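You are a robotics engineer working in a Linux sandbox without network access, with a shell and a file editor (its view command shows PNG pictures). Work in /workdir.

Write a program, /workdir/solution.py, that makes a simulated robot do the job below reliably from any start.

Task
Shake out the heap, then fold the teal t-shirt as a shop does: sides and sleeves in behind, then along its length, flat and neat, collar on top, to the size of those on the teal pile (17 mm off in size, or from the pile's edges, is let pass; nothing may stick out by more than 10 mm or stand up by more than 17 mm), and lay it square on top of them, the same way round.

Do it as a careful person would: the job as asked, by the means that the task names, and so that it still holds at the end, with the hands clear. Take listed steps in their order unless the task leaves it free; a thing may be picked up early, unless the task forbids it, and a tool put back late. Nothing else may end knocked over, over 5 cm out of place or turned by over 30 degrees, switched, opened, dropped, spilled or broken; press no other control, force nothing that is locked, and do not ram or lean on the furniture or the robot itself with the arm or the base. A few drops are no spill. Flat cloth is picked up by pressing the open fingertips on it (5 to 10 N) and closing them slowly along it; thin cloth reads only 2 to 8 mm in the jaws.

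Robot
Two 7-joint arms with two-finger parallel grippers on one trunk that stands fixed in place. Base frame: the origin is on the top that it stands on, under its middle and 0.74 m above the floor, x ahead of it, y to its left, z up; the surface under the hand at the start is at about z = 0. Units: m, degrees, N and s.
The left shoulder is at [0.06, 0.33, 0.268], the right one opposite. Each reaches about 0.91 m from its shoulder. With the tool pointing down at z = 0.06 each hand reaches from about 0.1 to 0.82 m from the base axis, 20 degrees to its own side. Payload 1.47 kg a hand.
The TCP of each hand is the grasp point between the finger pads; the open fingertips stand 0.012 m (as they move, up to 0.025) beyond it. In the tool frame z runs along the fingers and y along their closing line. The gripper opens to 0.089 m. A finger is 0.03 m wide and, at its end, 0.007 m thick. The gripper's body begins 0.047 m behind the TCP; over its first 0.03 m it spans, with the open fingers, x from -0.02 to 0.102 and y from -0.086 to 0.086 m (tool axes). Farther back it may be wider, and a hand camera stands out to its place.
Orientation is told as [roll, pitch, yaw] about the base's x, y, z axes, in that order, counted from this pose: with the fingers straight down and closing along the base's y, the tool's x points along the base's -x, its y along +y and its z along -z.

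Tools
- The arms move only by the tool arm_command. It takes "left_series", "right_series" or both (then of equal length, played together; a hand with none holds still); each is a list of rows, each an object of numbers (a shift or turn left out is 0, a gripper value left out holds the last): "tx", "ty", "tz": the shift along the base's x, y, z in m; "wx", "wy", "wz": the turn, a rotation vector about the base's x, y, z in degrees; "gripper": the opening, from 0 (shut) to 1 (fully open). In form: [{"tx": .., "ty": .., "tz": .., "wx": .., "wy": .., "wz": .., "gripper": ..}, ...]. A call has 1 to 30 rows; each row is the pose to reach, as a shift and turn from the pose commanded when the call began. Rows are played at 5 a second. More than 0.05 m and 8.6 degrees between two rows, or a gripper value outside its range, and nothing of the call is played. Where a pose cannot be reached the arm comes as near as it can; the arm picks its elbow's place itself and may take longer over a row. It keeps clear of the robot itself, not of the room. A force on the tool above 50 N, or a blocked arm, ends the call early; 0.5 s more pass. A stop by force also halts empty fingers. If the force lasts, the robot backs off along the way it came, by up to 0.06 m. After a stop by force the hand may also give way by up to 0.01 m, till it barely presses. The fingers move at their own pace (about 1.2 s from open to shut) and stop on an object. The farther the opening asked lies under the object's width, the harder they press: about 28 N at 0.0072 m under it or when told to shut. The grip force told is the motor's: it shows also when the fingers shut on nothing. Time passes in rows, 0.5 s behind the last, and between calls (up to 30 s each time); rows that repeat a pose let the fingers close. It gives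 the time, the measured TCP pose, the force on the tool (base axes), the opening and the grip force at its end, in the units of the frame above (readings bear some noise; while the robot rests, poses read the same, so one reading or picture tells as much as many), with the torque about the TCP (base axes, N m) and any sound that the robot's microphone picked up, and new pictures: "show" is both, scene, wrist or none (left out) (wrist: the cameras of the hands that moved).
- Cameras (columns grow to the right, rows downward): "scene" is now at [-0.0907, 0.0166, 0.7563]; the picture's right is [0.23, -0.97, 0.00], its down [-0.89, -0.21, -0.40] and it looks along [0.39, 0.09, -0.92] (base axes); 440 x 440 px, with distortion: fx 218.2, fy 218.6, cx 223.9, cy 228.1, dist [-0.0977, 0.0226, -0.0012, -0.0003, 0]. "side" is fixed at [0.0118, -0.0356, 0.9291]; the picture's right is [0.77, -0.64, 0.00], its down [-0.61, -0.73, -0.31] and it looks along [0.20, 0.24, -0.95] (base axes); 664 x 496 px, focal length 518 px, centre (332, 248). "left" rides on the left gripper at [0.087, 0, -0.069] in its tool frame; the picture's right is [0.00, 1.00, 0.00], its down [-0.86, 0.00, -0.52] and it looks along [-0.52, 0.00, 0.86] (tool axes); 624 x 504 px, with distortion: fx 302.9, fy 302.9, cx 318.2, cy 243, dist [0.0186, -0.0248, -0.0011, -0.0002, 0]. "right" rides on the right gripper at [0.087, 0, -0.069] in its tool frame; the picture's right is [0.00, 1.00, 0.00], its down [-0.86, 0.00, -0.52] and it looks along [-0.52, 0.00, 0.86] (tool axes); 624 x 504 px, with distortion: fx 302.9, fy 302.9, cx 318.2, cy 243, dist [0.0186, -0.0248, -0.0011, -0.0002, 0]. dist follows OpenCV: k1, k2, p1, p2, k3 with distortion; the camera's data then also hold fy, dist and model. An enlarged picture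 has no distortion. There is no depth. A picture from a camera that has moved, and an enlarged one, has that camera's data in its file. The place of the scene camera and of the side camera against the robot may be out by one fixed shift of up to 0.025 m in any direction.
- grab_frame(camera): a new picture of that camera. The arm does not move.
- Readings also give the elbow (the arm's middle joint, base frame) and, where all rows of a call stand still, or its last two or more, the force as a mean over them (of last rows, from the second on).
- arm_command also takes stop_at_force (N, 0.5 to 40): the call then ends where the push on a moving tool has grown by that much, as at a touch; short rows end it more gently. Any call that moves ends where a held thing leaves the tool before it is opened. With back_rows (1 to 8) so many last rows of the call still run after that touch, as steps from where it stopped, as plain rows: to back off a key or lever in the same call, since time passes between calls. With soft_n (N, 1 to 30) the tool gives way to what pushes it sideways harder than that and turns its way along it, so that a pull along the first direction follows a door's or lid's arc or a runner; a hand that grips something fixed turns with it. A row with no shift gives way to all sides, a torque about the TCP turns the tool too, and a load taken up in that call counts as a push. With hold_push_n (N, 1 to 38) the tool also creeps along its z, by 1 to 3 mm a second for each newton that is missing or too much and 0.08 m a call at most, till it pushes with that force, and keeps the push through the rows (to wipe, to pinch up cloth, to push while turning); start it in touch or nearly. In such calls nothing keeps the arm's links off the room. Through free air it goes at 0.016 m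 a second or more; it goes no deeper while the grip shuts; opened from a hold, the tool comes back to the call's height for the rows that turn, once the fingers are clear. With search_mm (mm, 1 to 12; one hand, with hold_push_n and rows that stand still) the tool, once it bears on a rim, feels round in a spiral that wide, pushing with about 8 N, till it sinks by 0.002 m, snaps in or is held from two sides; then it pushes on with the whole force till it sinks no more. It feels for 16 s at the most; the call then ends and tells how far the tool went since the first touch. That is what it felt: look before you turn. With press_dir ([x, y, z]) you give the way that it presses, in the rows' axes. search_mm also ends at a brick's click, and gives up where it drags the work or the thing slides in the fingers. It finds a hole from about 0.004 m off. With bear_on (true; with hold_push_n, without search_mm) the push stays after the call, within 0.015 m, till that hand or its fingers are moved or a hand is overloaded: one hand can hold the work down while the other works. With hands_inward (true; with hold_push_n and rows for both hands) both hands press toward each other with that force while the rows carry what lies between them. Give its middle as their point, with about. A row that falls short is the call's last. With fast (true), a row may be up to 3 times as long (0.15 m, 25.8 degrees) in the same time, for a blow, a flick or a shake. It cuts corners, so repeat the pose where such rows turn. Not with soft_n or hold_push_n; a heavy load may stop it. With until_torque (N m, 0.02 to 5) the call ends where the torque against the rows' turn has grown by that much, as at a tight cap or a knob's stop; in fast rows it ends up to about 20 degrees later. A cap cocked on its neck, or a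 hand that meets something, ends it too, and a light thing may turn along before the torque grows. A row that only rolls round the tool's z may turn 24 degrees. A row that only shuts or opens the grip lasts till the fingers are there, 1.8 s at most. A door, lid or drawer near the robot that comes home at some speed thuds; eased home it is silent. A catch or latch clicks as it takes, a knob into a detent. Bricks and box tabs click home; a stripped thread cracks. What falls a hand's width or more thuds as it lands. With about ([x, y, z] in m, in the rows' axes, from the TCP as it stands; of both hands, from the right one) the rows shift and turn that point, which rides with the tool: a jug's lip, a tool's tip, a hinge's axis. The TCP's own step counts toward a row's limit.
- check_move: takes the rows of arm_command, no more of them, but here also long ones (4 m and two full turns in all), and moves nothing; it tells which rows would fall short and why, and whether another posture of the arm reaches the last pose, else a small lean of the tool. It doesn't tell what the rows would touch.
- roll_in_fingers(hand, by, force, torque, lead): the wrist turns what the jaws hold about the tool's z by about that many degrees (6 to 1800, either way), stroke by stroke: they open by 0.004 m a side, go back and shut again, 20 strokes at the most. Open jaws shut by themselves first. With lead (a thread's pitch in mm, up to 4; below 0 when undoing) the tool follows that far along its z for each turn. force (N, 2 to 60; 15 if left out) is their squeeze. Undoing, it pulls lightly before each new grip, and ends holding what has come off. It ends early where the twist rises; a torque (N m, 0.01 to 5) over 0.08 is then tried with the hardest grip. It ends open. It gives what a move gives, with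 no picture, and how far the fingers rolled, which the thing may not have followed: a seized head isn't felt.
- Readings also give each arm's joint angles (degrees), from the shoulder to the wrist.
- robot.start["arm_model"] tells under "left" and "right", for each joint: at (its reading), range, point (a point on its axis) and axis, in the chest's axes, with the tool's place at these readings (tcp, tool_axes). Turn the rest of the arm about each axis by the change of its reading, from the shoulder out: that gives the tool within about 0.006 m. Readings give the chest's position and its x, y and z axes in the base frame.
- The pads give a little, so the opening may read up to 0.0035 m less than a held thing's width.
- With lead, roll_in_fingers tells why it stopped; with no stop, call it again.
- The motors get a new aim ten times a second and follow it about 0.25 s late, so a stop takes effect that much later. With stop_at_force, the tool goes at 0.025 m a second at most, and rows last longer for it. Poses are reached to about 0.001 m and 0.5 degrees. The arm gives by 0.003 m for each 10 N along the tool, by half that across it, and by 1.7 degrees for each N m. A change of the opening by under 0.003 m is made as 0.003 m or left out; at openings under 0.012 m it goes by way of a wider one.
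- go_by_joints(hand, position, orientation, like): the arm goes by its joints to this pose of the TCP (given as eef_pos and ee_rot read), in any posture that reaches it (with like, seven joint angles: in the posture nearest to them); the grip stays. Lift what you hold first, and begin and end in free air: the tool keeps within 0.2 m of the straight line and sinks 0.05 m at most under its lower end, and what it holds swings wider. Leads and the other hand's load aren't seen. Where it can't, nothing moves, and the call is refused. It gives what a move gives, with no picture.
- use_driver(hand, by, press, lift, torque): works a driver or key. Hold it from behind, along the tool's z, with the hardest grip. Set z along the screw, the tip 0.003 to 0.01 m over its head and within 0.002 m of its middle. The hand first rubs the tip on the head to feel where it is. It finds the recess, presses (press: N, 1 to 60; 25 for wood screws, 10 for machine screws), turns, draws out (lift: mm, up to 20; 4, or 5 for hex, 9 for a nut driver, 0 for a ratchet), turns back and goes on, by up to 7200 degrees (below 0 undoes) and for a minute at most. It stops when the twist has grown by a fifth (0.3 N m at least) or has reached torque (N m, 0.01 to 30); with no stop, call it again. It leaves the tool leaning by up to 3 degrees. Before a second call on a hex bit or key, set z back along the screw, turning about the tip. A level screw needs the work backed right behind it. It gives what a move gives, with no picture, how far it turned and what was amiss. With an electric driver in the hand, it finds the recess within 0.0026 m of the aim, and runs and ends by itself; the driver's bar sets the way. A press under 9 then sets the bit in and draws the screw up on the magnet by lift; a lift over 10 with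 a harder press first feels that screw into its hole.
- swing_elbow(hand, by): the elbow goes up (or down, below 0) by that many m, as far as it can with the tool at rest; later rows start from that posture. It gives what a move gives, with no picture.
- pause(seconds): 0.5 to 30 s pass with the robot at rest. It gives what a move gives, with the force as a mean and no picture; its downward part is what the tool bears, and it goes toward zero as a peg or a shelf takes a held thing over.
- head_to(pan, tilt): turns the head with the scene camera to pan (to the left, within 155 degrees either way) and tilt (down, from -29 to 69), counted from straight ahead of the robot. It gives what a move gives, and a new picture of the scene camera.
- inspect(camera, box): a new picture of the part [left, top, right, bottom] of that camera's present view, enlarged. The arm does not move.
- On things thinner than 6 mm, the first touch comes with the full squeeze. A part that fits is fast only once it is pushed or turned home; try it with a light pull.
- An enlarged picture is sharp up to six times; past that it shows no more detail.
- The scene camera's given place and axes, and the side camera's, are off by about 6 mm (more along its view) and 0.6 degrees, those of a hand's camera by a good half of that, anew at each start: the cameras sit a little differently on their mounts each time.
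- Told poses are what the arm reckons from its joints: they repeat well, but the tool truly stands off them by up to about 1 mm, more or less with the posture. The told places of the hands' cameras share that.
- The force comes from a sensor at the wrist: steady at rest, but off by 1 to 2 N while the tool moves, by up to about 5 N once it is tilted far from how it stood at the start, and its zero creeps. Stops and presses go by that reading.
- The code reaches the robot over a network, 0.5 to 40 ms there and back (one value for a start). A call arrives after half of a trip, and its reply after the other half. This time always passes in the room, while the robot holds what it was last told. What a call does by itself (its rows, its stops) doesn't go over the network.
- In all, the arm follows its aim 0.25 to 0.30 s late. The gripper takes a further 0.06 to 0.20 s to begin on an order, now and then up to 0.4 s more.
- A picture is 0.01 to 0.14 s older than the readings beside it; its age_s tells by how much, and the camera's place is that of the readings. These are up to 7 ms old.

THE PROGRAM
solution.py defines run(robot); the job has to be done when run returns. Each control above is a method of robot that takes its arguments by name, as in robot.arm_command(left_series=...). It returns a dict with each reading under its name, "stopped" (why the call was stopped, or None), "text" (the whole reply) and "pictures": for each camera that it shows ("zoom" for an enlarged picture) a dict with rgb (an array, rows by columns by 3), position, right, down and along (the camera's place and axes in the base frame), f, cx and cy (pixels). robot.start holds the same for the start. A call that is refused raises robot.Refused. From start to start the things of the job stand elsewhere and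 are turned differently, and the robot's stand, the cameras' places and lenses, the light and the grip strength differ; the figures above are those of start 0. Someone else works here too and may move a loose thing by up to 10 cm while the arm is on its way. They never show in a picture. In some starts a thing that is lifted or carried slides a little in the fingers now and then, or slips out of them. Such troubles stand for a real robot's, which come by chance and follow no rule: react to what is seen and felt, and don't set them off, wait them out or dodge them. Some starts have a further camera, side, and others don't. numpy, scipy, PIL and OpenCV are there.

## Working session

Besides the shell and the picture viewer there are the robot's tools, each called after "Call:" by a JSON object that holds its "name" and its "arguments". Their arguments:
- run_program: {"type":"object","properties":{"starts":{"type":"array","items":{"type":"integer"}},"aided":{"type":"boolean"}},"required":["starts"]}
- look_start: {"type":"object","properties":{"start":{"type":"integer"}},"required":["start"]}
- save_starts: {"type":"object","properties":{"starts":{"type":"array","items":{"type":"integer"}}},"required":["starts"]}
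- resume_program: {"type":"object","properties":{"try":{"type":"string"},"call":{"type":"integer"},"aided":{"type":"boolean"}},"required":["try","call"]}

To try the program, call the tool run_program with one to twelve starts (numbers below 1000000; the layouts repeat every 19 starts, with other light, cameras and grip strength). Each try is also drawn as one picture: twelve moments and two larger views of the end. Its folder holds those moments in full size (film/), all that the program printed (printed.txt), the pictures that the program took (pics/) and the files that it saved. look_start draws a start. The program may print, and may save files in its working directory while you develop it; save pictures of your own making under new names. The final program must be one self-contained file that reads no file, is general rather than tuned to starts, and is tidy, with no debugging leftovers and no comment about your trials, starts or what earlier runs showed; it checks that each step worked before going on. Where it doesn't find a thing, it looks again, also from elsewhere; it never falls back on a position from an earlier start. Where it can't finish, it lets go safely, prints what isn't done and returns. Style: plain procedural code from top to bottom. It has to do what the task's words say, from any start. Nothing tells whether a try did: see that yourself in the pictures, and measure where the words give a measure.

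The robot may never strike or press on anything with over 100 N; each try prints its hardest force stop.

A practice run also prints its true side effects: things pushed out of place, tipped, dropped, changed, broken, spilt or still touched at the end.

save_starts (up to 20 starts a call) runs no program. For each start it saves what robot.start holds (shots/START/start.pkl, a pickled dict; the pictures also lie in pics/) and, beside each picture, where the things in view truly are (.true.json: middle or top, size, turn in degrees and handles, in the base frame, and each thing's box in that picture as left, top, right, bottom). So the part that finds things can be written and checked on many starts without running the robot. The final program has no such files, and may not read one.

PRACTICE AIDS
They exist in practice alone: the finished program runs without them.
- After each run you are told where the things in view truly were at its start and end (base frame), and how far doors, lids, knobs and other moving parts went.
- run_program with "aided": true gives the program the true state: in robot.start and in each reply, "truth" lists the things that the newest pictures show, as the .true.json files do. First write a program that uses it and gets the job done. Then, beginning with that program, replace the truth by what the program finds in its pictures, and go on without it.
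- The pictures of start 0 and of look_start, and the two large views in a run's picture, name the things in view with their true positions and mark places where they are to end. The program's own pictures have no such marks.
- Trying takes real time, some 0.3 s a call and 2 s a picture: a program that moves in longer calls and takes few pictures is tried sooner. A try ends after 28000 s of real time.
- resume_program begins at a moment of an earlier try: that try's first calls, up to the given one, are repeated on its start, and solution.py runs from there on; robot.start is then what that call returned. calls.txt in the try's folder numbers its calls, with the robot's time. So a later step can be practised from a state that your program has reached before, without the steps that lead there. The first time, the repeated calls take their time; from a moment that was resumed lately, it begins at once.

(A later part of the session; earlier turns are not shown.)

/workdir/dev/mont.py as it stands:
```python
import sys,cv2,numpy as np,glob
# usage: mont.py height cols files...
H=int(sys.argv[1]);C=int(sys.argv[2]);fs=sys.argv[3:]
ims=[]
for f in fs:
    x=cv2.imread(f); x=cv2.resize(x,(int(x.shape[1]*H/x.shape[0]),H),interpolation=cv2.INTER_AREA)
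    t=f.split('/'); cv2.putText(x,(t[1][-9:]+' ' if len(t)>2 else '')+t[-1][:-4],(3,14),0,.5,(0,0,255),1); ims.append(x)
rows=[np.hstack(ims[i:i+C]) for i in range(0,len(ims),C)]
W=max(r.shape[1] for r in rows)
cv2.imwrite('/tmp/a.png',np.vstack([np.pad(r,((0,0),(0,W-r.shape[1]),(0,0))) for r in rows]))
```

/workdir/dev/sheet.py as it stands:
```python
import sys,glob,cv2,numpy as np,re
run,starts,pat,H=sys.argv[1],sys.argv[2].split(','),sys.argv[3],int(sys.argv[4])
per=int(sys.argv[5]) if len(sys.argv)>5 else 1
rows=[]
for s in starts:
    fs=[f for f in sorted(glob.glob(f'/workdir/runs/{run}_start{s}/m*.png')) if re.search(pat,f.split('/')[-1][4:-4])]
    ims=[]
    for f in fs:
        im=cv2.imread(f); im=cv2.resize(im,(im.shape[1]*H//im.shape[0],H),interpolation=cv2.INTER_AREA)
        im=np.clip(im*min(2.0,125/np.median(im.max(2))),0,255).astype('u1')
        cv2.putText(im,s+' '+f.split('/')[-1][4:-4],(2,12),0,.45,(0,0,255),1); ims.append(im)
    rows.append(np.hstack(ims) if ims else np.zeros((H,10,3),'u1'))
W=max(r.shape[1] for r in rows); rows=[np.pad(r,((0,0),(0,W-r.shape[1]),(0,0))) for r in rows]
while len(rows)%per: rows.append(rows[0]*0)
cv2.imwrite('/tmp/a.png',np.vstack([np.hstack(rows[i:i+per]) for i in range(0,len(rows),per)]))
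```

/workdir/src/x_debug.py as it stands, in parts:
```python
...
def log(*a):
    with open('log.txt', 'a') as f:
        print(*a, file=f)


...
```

```bash
cd /workdir; cat > dev/logs.sh <<'E'
R=$1; shift
for s in "$@"; do echo "--- $s"; grep -v "press\|edge\|^pile\|relief pile \|^shirt\|^pinched\|^over\|elbow\|^      ->\|^laid\|both ends\|^end " runs/${R}_start$s/log.txt | sed 's/np.float64//g' | cut -c1-${W:-170}; done
E
sh dev/logs.sh 020 0 6 3 10 1 2; python3 dev/sheet.py 020 0,6,3,10,1,2 'hang|first|open|side|again|strip' 200 1
```

```text
--- 0
== spread 18.9
work place 1 [ 0.45 -0.01] 0 -0.065
draw left [0.495 0.261] 0.025 1
stretch 0.238 2.0
hang top 0.005 print 156
work place -1 [0.43 0.  ] -180 -0.057
== open_collar 76.0
first -172 width 0.309 lengths [0.3   0.278] [0.406 0.376] dark [0.06, 0.051] text 0 area 0.0945
turn over: room 0.025 {'right': ([0.459, -0.113, 0.001, -3.81, -9.978, 0.664], [0.246, -0.113, 0.004, -3.81, -19.956, 1.329]), 'left': ([0.471, 0.07, 0.001, 18.81, 0.0, 0
== fold_sides 96.8
open 178 width 0.315 lengths [0.374 0.385] 0.4 sleeves [0.246 0.217] area 0.1273
!! Spoilt the shirt does not lie open
== spread 102.1
draw left [0.421 0.245] 0.025 1
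stretch 0.27 2.3
hang top -0.017 print 0
== open_collar 149.6
first -4 width 0.319 lengths [0.317 0.312] [0.41  0.384] dark [0.031, 0.06] text 0 area 0.1066
turn over: room 0.005 {'left': ([0.474, 0.103, 0.001, -15.81, 0.0, -0.0], [0.657, 0.06, 0.004, -15.81, 28.865, -8.173]), 'right': ([0.453, -0.076, 0.001, 6.81, 9.929, 1.1
== fold_sides 169.5
open -2 width 0.315 lengths [0.345 0.333] 0.346 sleeves [0.219 0.256] area 0.111
!! Spoilt the shirt does not lie open
--- 6
== spread 18.1
work place 1 [0.44 0.  ] 0 -0.062
draw left [0.494 0.257] 0.025 1
stretch 0.235 2.4
hang top -0.007 print 395
work place -1 [0.42 0.  ] -180 -0.057
== open_collar 73.2
first -178 width 0.32 lengths [0.299 0.29 ] [0.418 0.395] dark [0.05, 0.068] text 0 area 0.0959
turn over: room 0.025 {'right': ([0.446, -0.079, 0.001, -9.81, 0.0, 0.0], [0.201, -0.057, 0.004, -9.81, 0.0, 0.0]), 'left': ([0.458, 0.102, 0.001, 12.81, -9.751, -2.217],
== fold_sides 95.0
open 158 width 0.297 lengths [0.3   0.316] 0.354 sleeves [0.23  0.159] area 0.0936
!! Spoilt the shirt does not lie open
== spread 98.2
stretch 0.223 3.1
hang top 0.006 print 0
== open_collar 125.6
first 0 width 0.316 lengths [0.267 0.273] [0.383 0.41 ] dark [0.023, 0.045] text 0 area 0.089
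turn over: room -0.001 {'left': ([0.381, 0.115, 0.001, -190.81, 9.823, -1.876], [0.667, 0.145, 0.004, -190.81, 29.468, -5.627]), 'right': ([0.391, -0.065, 0.001, 11.81, 0
!! Spoilt the shoulders are out of reach
--- 3
== spread 19.8
work place 1 [0.45 0.  ] 0 -0.059
draw left [0.485 0.256] 0.025 1
stretch 0.26 2.4
hang top -0.009 print 0
== open_collar 68.2
first -1 width 0.325 lengths [0.295 0.305] [0.397 0.42 ] dark [0.059, 0.065] text 0 area 0.0995
turn over: room 0.001 {'left': ([0.416, 0.095, 0.001, -192.31, 29.31, -6.396], [0.672, 0.118, 0.004, -192.31, 29.31, -6.396]), 'right': ([0.433, -0.085, 0.001, 10.31, 19.
!! Spoilt the shoulders are out of reach
== spread 72.2
stretch 0.26 3.8
hang top -0.012 print 0
== open_collar 99.0
first -8 width 0.324 lengths [0.296 0.309] [0.383 0.423] dark [0.044, 0.058] text 0 area 0.1013
turn over: room 0.006 {'left': ([0.446, 0.059, 0.001, -199.31, 18.875, -6.614], [0.681, 0.054, 0.004, -199.31, 37.75, -13.227]), 'right': ([0.429, -0.12, 0.001, 3.31, 0.0
== fold_sides 118.4
   travel room 0.003 2
open -4 width 0.311 lengths [0.276 0.284] 0.287 sleeves [0.212 0.23 ] area 0.0916
!! Spoilt the shirt does not lie open
--- 10
== spread 18.9
work place 1 [0.44 0.  ] 0 -0.063
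draw left [0.49  0.262] 0.025 1
stretch 0.26 1.7
hang top 0.003 print 0
== open_collar 85.7
first 0 width 0.318 lengths [0.299 0.304] [0.391 0.401] dark [0.064, 0.067] text 0 area 0.099
turn over: room 0.001 {'left': ([0.427, 0.102, 0.001, -11.31, 19.612, -3.922], [0.645, 0.114, 0.004, -11.31, 29.417, -5.883]), 'right': ([0.437, -0.078, 0.001, 11.31, 0.0
!! Spoilt the shoulders are out of reach
== spread 90.5
stretch 0.25 2.4
hang top -0.012 print 0
== open_collar 116.9
first -4 width 0.319 lengths [0.295 0.302] [0.383 0.398] dark [0.065, 0.062] text 0 area 0.0995
turn over: room 0.001 {'left': ([0.436, 0.08, 0.001, -14.81, 0.0, 0.0], [0.653, 0.086, 0.004, -14.81, 29.003, -7.668]), 'right': ([0.439, -0.1, 0.001, 7.81, 29.722, 4.077
!! Spoilt the shoulders are out of reach
--- 1
== spread 18.9
work place 1 [0.49 0.28] -30 -0.071
stretch 0.26 2.8
hang top -0.02 print 0
== open_collar 61.8
first -29 width 0.315 lengths [0.291 0.291] [0.393 0.392] dark [0.045, 0.07] text 0 area 0.094
turn over: room 0.025 {'left': ([0.534, 0.388, 0.001, -40.81, 0.0, -0.0], [0.732, 0.274, 0.004, -40.81, 0.0, 0.0]), 'right': ([0.447, 0.231, 0.001, -18.19, 9.5, -3.122], 
== fold_sides 84.0
open -2 width 0.289 lengths [0.32  0.276] 0.332 sleeves [0.203 0.181] area 0.0887
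!! Spoilt the shirt does not lie open
== spread 89.2
stretch 0.218 2.9
hang top -0.024 print 70
work place -1 [0.47 0.31] 150 -0.071
== open_collar 123.9
first 144 width 0.326 lengths [0.228 0.256] [0.391 0.382] dark [0.049, 0.027] text 0 area 0.08
!! Spoilt the shirt did not come down flat and face down
--- 2
== spread 18.5
work place 1 [0.49 0.28] -30 -0.071
stretch 0.24 1.9
hang top -0.021 print 580
work place -1 [0.47 0.31] 150 -0.071
== open_collar 63.4
first 152 width 0.316 lengths [0.285 0.272] [0.4   0.386] dark [0.05, 0.065] text 9.999846816377556e-06 area 0.0896
turn over: room 0.025 {'right': ([0.445, 0.224, 0.001, 140.69, -7.737, 6.335], [0.238, 0.354, 0.004, 140.69, -15.475, 12.67]), 'left': ([0.554, 0.371, 0.001, -16.69, 0.0,
== fold_sides 89.2
open 150 width 0.316 lengths [0.383 0.383] 0.391 sleeves [0.209 0.188] area 0.1206
side 0.091 [0.069, 0.069, 0.067, 0.063, 0.1, 0.092, 0.033] 0.118
turn over: room -0.254 {'left': ([0.233, 0.242, 0.001, -30.5, -8.616, 5.075], [0.351, 0.444, 0.01, -30.5, -8.616, 5.075]), 'right': ([0.475, 0.147, 0.001, -30.5, 8.616, -
turn over: room 0.025 {'left': ([0.233, 0.242, 0.001, -30.5, -17.233, 10.151], [0.351, 0.444, 0.01, -30.5, -8.616, 5.075])}
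side 0.091 [0.023, 0.018, 0.009, 0.003, -0.006, -0.012, -0.027] 0.024
turn over: room 0.025 {'left': ([0.498, 0.186, 0.001, -30.5, 0.0, 0.0], [0.529, 0.239, 0.01, -30.5, 0.0, 0.0])}
side 0.091 [-0.022, -0.004, 0.003, 0.004, -0.002, -0.009, -0.02] 0.006
side 0.097 [(0.053), (0.058), (0.057), (0.057), (0.087), (0.056), (0.017)] 0.09
turn over: room -0.401 {'left': ([0.431, 0.553, 0.001, -30.5, 0.0, -0.0], [0.341, 0.401, 0.01, -30.5, 0.0, 0.0]), 'right': ([0.632, 0.402, 0.001, -30.5, 25.849, -15.226],
turn over: room 0.025 {'left': ([0.431, 0.553, 0.001, -30.5, 0.0, -0.0], [0.341, 0.401, 0.01, -30.5, 0.0, 0.0])}
side 0.097 [(0.028), (0.021), (0.011), (-0.001), (-0.011), (-0.02), (-0.026)] 0.03
turn over: room 0.025 {'left': ([0.614, 0.382, 0.001, -30.5, 0.0, -0.0], [0.58, 0.324, 0.008, -30.5, 0.0, 0.0])}
side 0.097 [(-0.017), (-0.008), (-0.002), (-0.003), (-0.009), (-0.017), (-0.023)] -0.0
== fold_length 153.4
strip widths [0.151 0.192 0.2   0.19  0.179] length 0.384
!! Spoilt the sides are not folded in evenly
== spread 153.4
stretch 0.237 1.9
hang top -0.011 print 0
== open_collar 186.8
first 10 width 0.319 lengths [0.348 0.162] [0.376 0.405] dark [0.048, 0.003] text 0 area 0.0762
!! Spoilt the shirt did not come down flat and face down
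```

View /tmp/a.png

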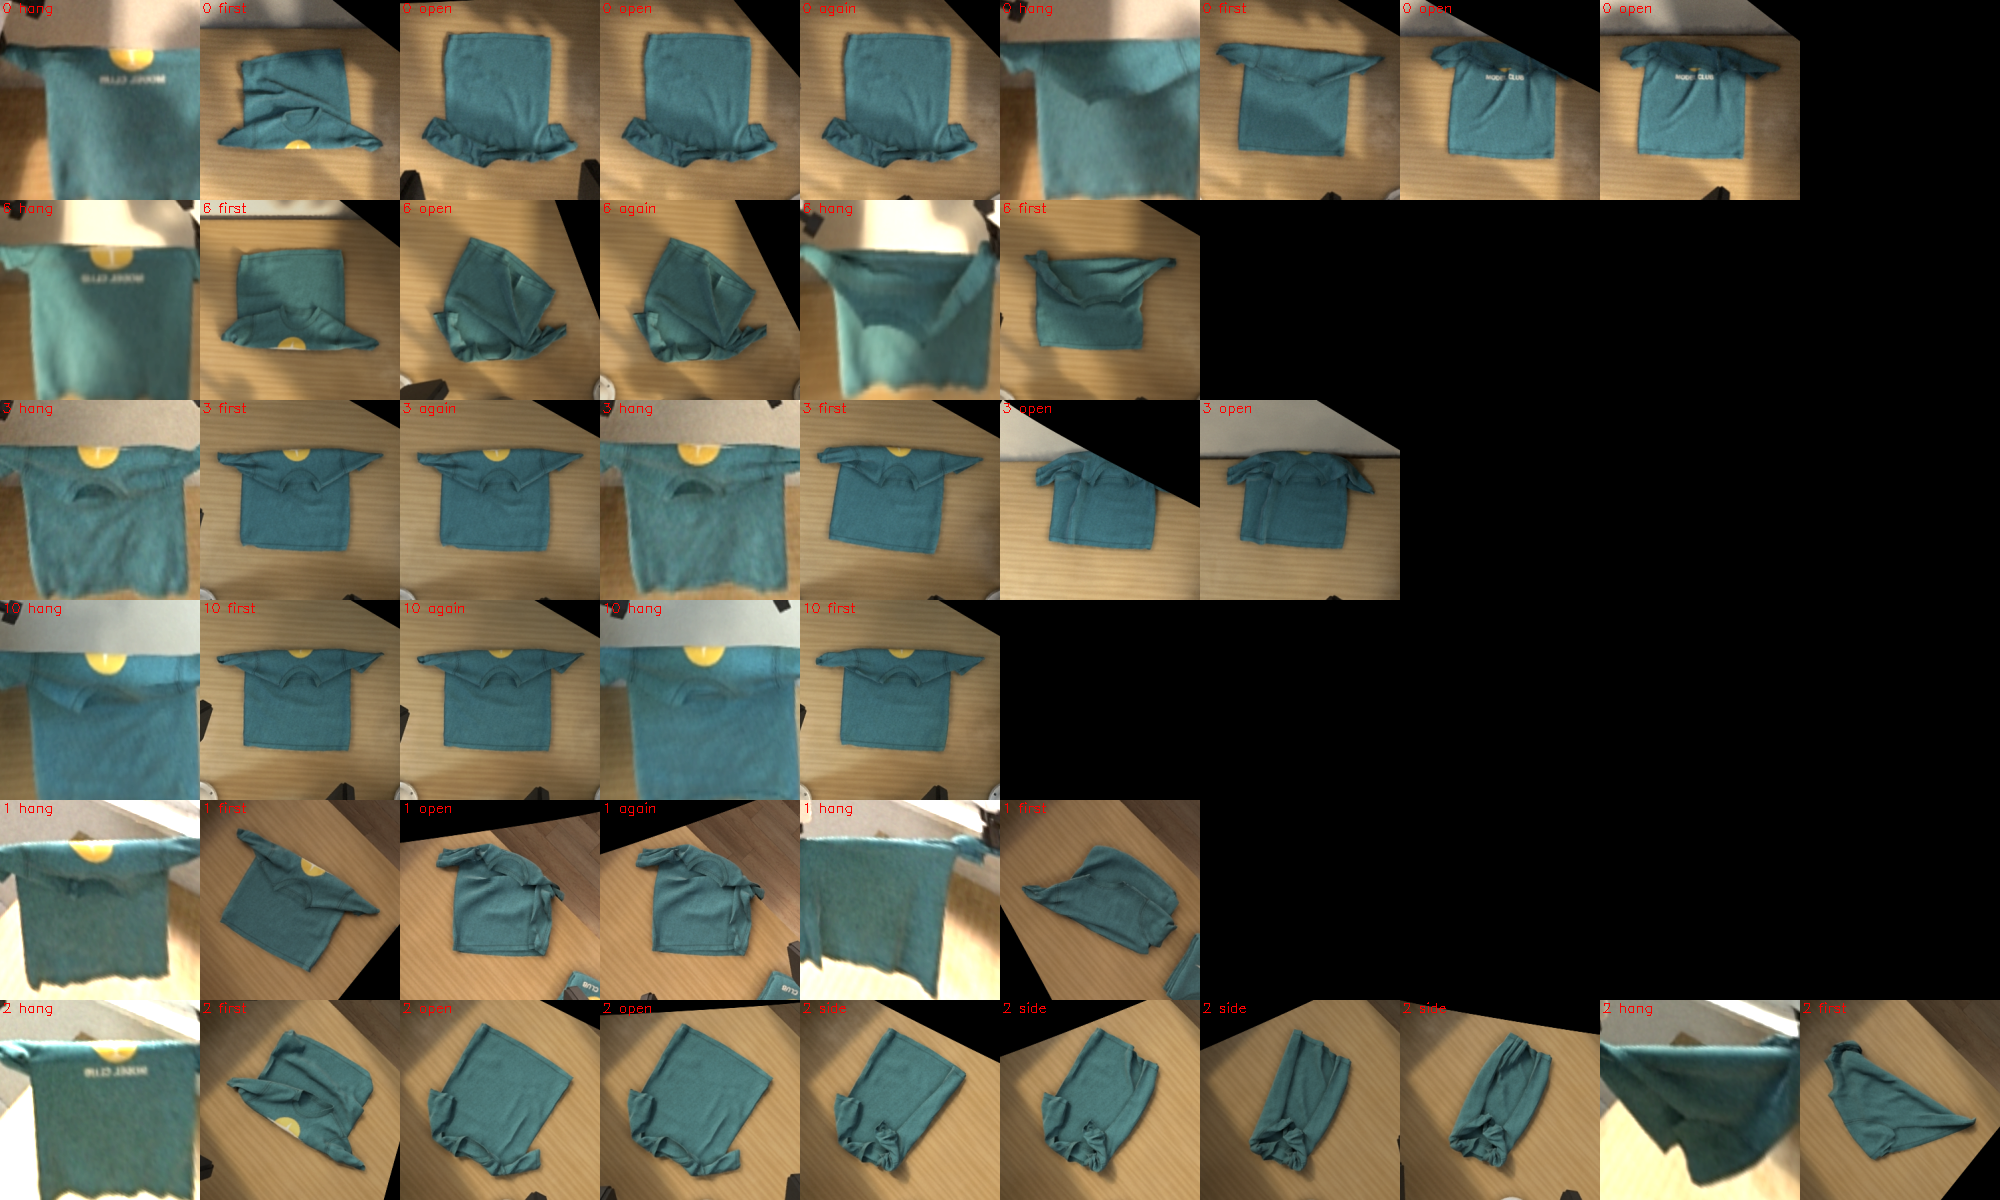

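```bash
cd /workdir && for s in 0 6 3 1 2; do echo "-- $s"; awk '/== open_collar/,/== fold_sides/' runs/020_start$s/log.txt | grep "press\|pinched\|^over\|>>" | sed 's/q\[[^]]*\]//g' | cut -c1-150; done; echo; for s in 5 9 10 1; do echo "-- 019 $s"; grep -A6 "TEST along 0.03" runs/019_start$s/log.txt | grep "TEST\|press\|RESULT" | cut -c1-70; done; python3 dev/mont.py 450 4 runs/020_start0/m0[67]*.png runs/020_start2/m0[56]*.png runs/020_start6/m0[67]*.png runs/020_start1/m0[56]*.png
```

```text
-- 0
   press {'r': (6.8, 0.001), 'l': (7.3, 0.001)}
   press {'r': (5.5, 0.0023), 'l': (5.5, 0.0025)}
pinched t 91.1 | r [0.45, -0.112, 0.03] F3.5 gap 0.005  | l [0.472, 0.068, 0.029] F4.2 gap 0.0026 
over t 94.5 | r [0.265, -0.112, 0.032] F2.0 gap 0.0043  | l [0.248, 0.064, 0.03] F2.1 gap 0.0023 
   press {'l': (5.4, 0.001), 'r': (6.9, 0.001)}
   press {'l': (4.8, 0.0015), 'r': (4.2, 0.0023)}
pinched t 164.2 | l [0.474, 0.102, 0.029] F3.5 gap 0.0026  | r [0.463, -0.073, 0.031] F3.5 gap 0.0033 
over t 167.0 | l [0.633, 0.066, 0.033] F-0.1 gap 0.0023  | r [0.62, -0.113, 0.035] F2.4 gap 0.0033 
-- 6
   press {'r': (6.2, 0.001), 'l': (5.8, 0.001)}
   press {'r': (4.7, 0.0019), 'l': (3.9, 0.0017)}
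pinched t 88.2 | r [0.448, -0.077, 0.028] F5.4 gap 0.004  | l [0.448, 0.099, 0.03] F2.7 gap 0.0031 
over t 91.6 | r [0.227, -0.058, 0.031] F7.3 gap 0.0037  | l [0.216, 0.119, 0.033] F3.8 gap 0.0031 
-- 3
   press {'l': (8.4, 0.002), 'r': (1.2, 0.002)}
   press {'l': (6.6, 0.0033), 'r': (5.3, -0.0006)}
pinched t 83.2 | l [0.512, 0.246, 0.031] F7.4 gap 0.0036  | r [0.513, -0.21, 0.027] F4.5 gap 0.0036 
   press {'l': (6.9, 0.001), 'r': (5.3, 0.001)}
   press {'l': (4.6, 0.0023), 'r': (4.6, 0.0014)}
pinched t 112.6 | l [0.452, 0.055, 0.032] F3.1 gap 0.0056  | r [0.43, -0.118, 0.029] F3.6 gap 0.0036 
over t 116.0 | l [0.653, 0.056, 0.034] F3.1 gap 0.0056  | r [0.631, -0.123, 0.034] F1.4 gap 0.0036 
-- 1
   press {'l': (5.7, 0.001), 'r': (3.4, 0.001)}
pinched t 77.7 | l [0.536, 0.386, 0.029] F5.5 gap 0.0036  | r [0.458, 0.23, 0.031] F4.3 gap 0.004 
over t 80.9 | l [0.712, 0.285, 0.031] F3.4 gap 0.0033  | r [0.624, 0.132, 0.035] F4.0 gap 0.0036 
-- 2
   press {'r': (2.7, 0.001), 'l': (8.0, 0.001)}
   press {'r': (4.2, 0.0), 'l': (4.6, 0.0029)}
pinched t 81.5 | r [0.439, 0.232, 0.03] F3.6 gap 0.0041  | l [0.555, 0.371, 0.029] F3.6 gap 0.0027 
over t 86.0 | r [0.255, 0.344, 0.032] F1.3 gap 0.0037  | l [0.346, 0.501, 0.032] F9.1 gap 0.0027 

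-- 019 5
TEST along 0.03 3.5 0.012 0 room 0.03 {'right': [0.367, -0.076, 0.003,
   press {'r': (4.7, 0.003), 'l': (4.3, 0.003)}
   press {'r': (4.1, 0.0037), 'l': (4.0, 0.0034)}
RESULT {'right': 0.0032, 'left': 0.002}
-- 019 9
TEST along 0.03 3.5 0.012 0 room 0.03 {'right': [0.319, -0.198, 0.003,
   press {'r': (6.5, 0.003), 'l': (4.5, 0.003)}
   press {'r': (2.3, 0.0046), 'l': (4.3, 0.0036)}
   press {'r': (3.3, 0.004), 'l': (3.5, 0.004)}
RESULT {'right': 0.0041, 'left': 0.0041}
-- 019 10
TEST along 0.03 3.5 0.012 0 room 0.03 {'left': [0.427, 0.094, 0.003, -
   press {'l': (3.8, 0.003), 'r': (6.3, 0.003)}
   press {'l': (4.0, 0.0032), 'r': (4.5, 0.0045)}
   press {'l': (4.1, 0.0034), 'r': (3.0, 0.0051)}
-- 019 1
TEST along 0.03 3.5 0.012 0 room 0.03 {'right': [0.411, 0.218, 0.003, 
   press {'r': (2.5, 0.003), 'l': (4.5, 0.003)}
   press {'r': (3.6, 0.0024), 'l': (4.4, 0.0036)}
RESULT {'right': 0.0033, 'left': 0.0023}
TEST across 0.03 4.5 0.002 0 room 0.03 {'right': [0.36, 0.196, 0.003, 
   press {'r': (2.5, 0.003), 'l': (4.5, 0.003)}
```

View /tmp/a.png

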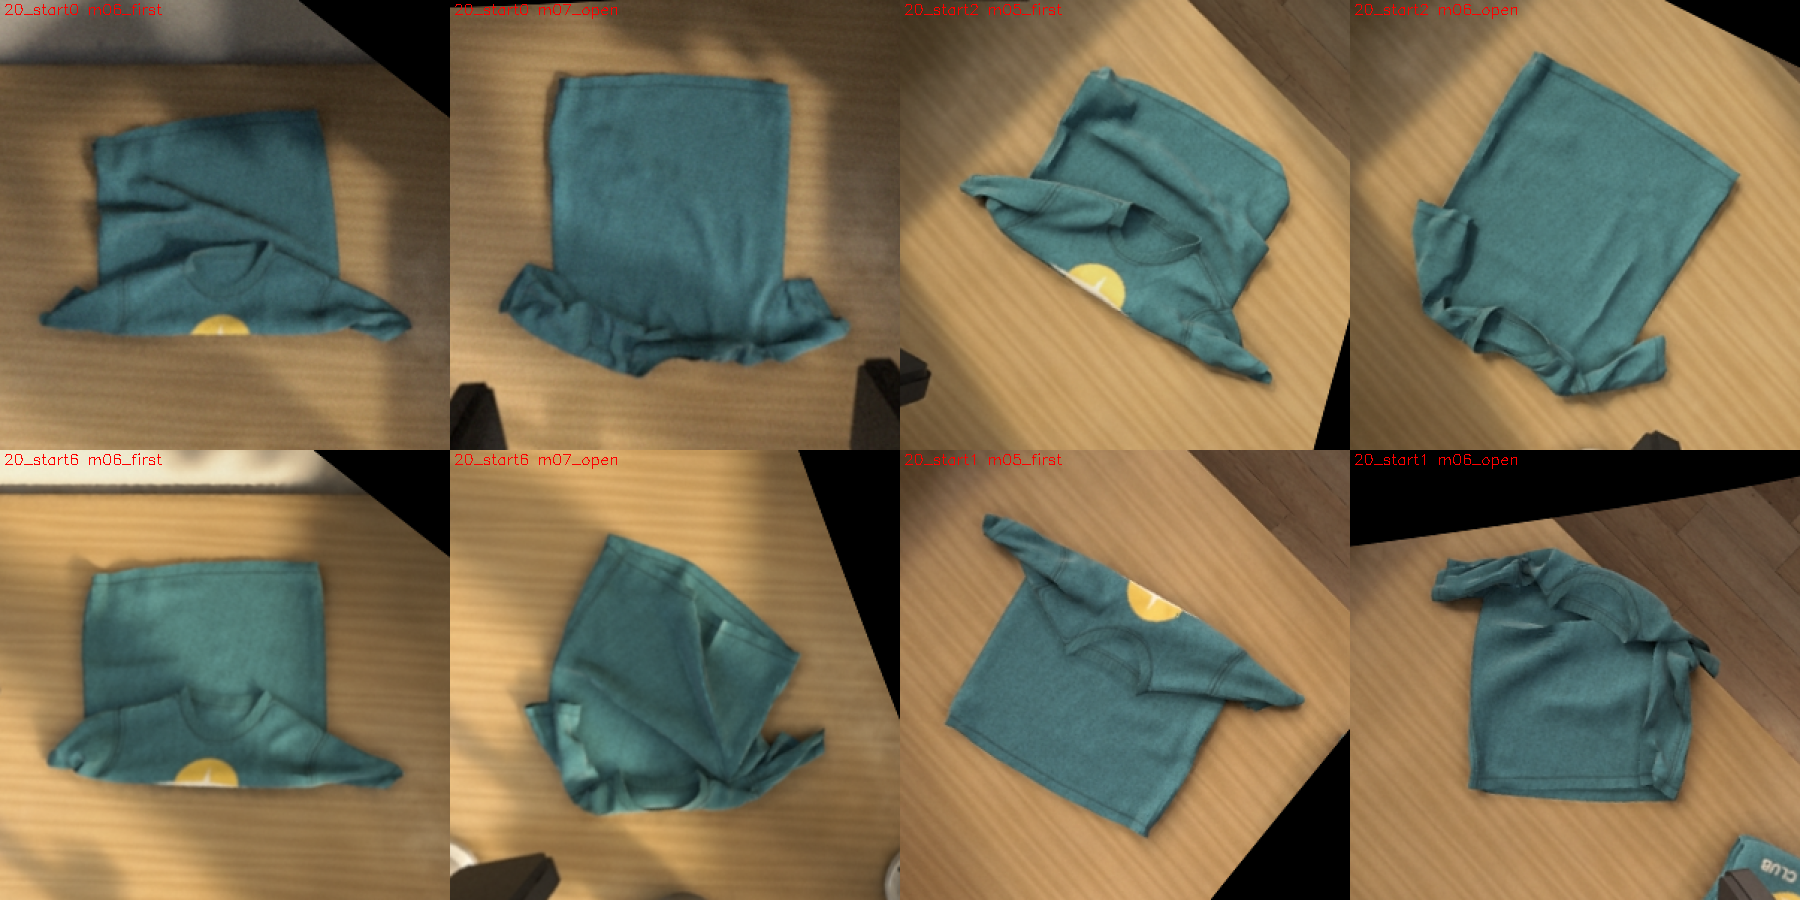

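```bash
cd /workdir && ls runs | grep "^007\|^009" | tr '\n' ' '; ls runs/007_start0 runs/009_start12 | tr '\n' ' '; python3 dev/sheet.py 007 $(ls runs | grep "^007" | sed 's/007_start//' | tr '\n' ',' | sed 's/,$//') '.' 300 2
```

```text
007_start0 007_start10 007_start13 007_start14 007_start3 007_start5 007_start6 007_start9 009_start0 009_start10 009_start11 009_start12 009_start13 009_start14 009_start3 009_start5 009_start6 009_start9 runs/007_start0: calls.txt film film.png log.txt m01_heap.png m02_dragged.png m03_first.png m04_second.png pics printed.txt solution.py  runs/009_start12: calls.txt film film.png log.txt m01_heap.png m02_dragged.png m03_first.png m04_flap_a.png m05_flap_b.png m06_flap_c.png m07_flap.png m08_side_a.png m09_side_b.png m10_side_c.png m11_side.png m12_side.png m13_len_a.png m14_len_b.png m15_len_c.png m16_len.png pics printed.txt solution.py 
```

```bash
cd /workdir && python3 dev/mont.py 400 4 runs/007_start*/m04_second.png runs/009_start{12,13,14,10}/m07_flap.png
```

```text
(no output)
```

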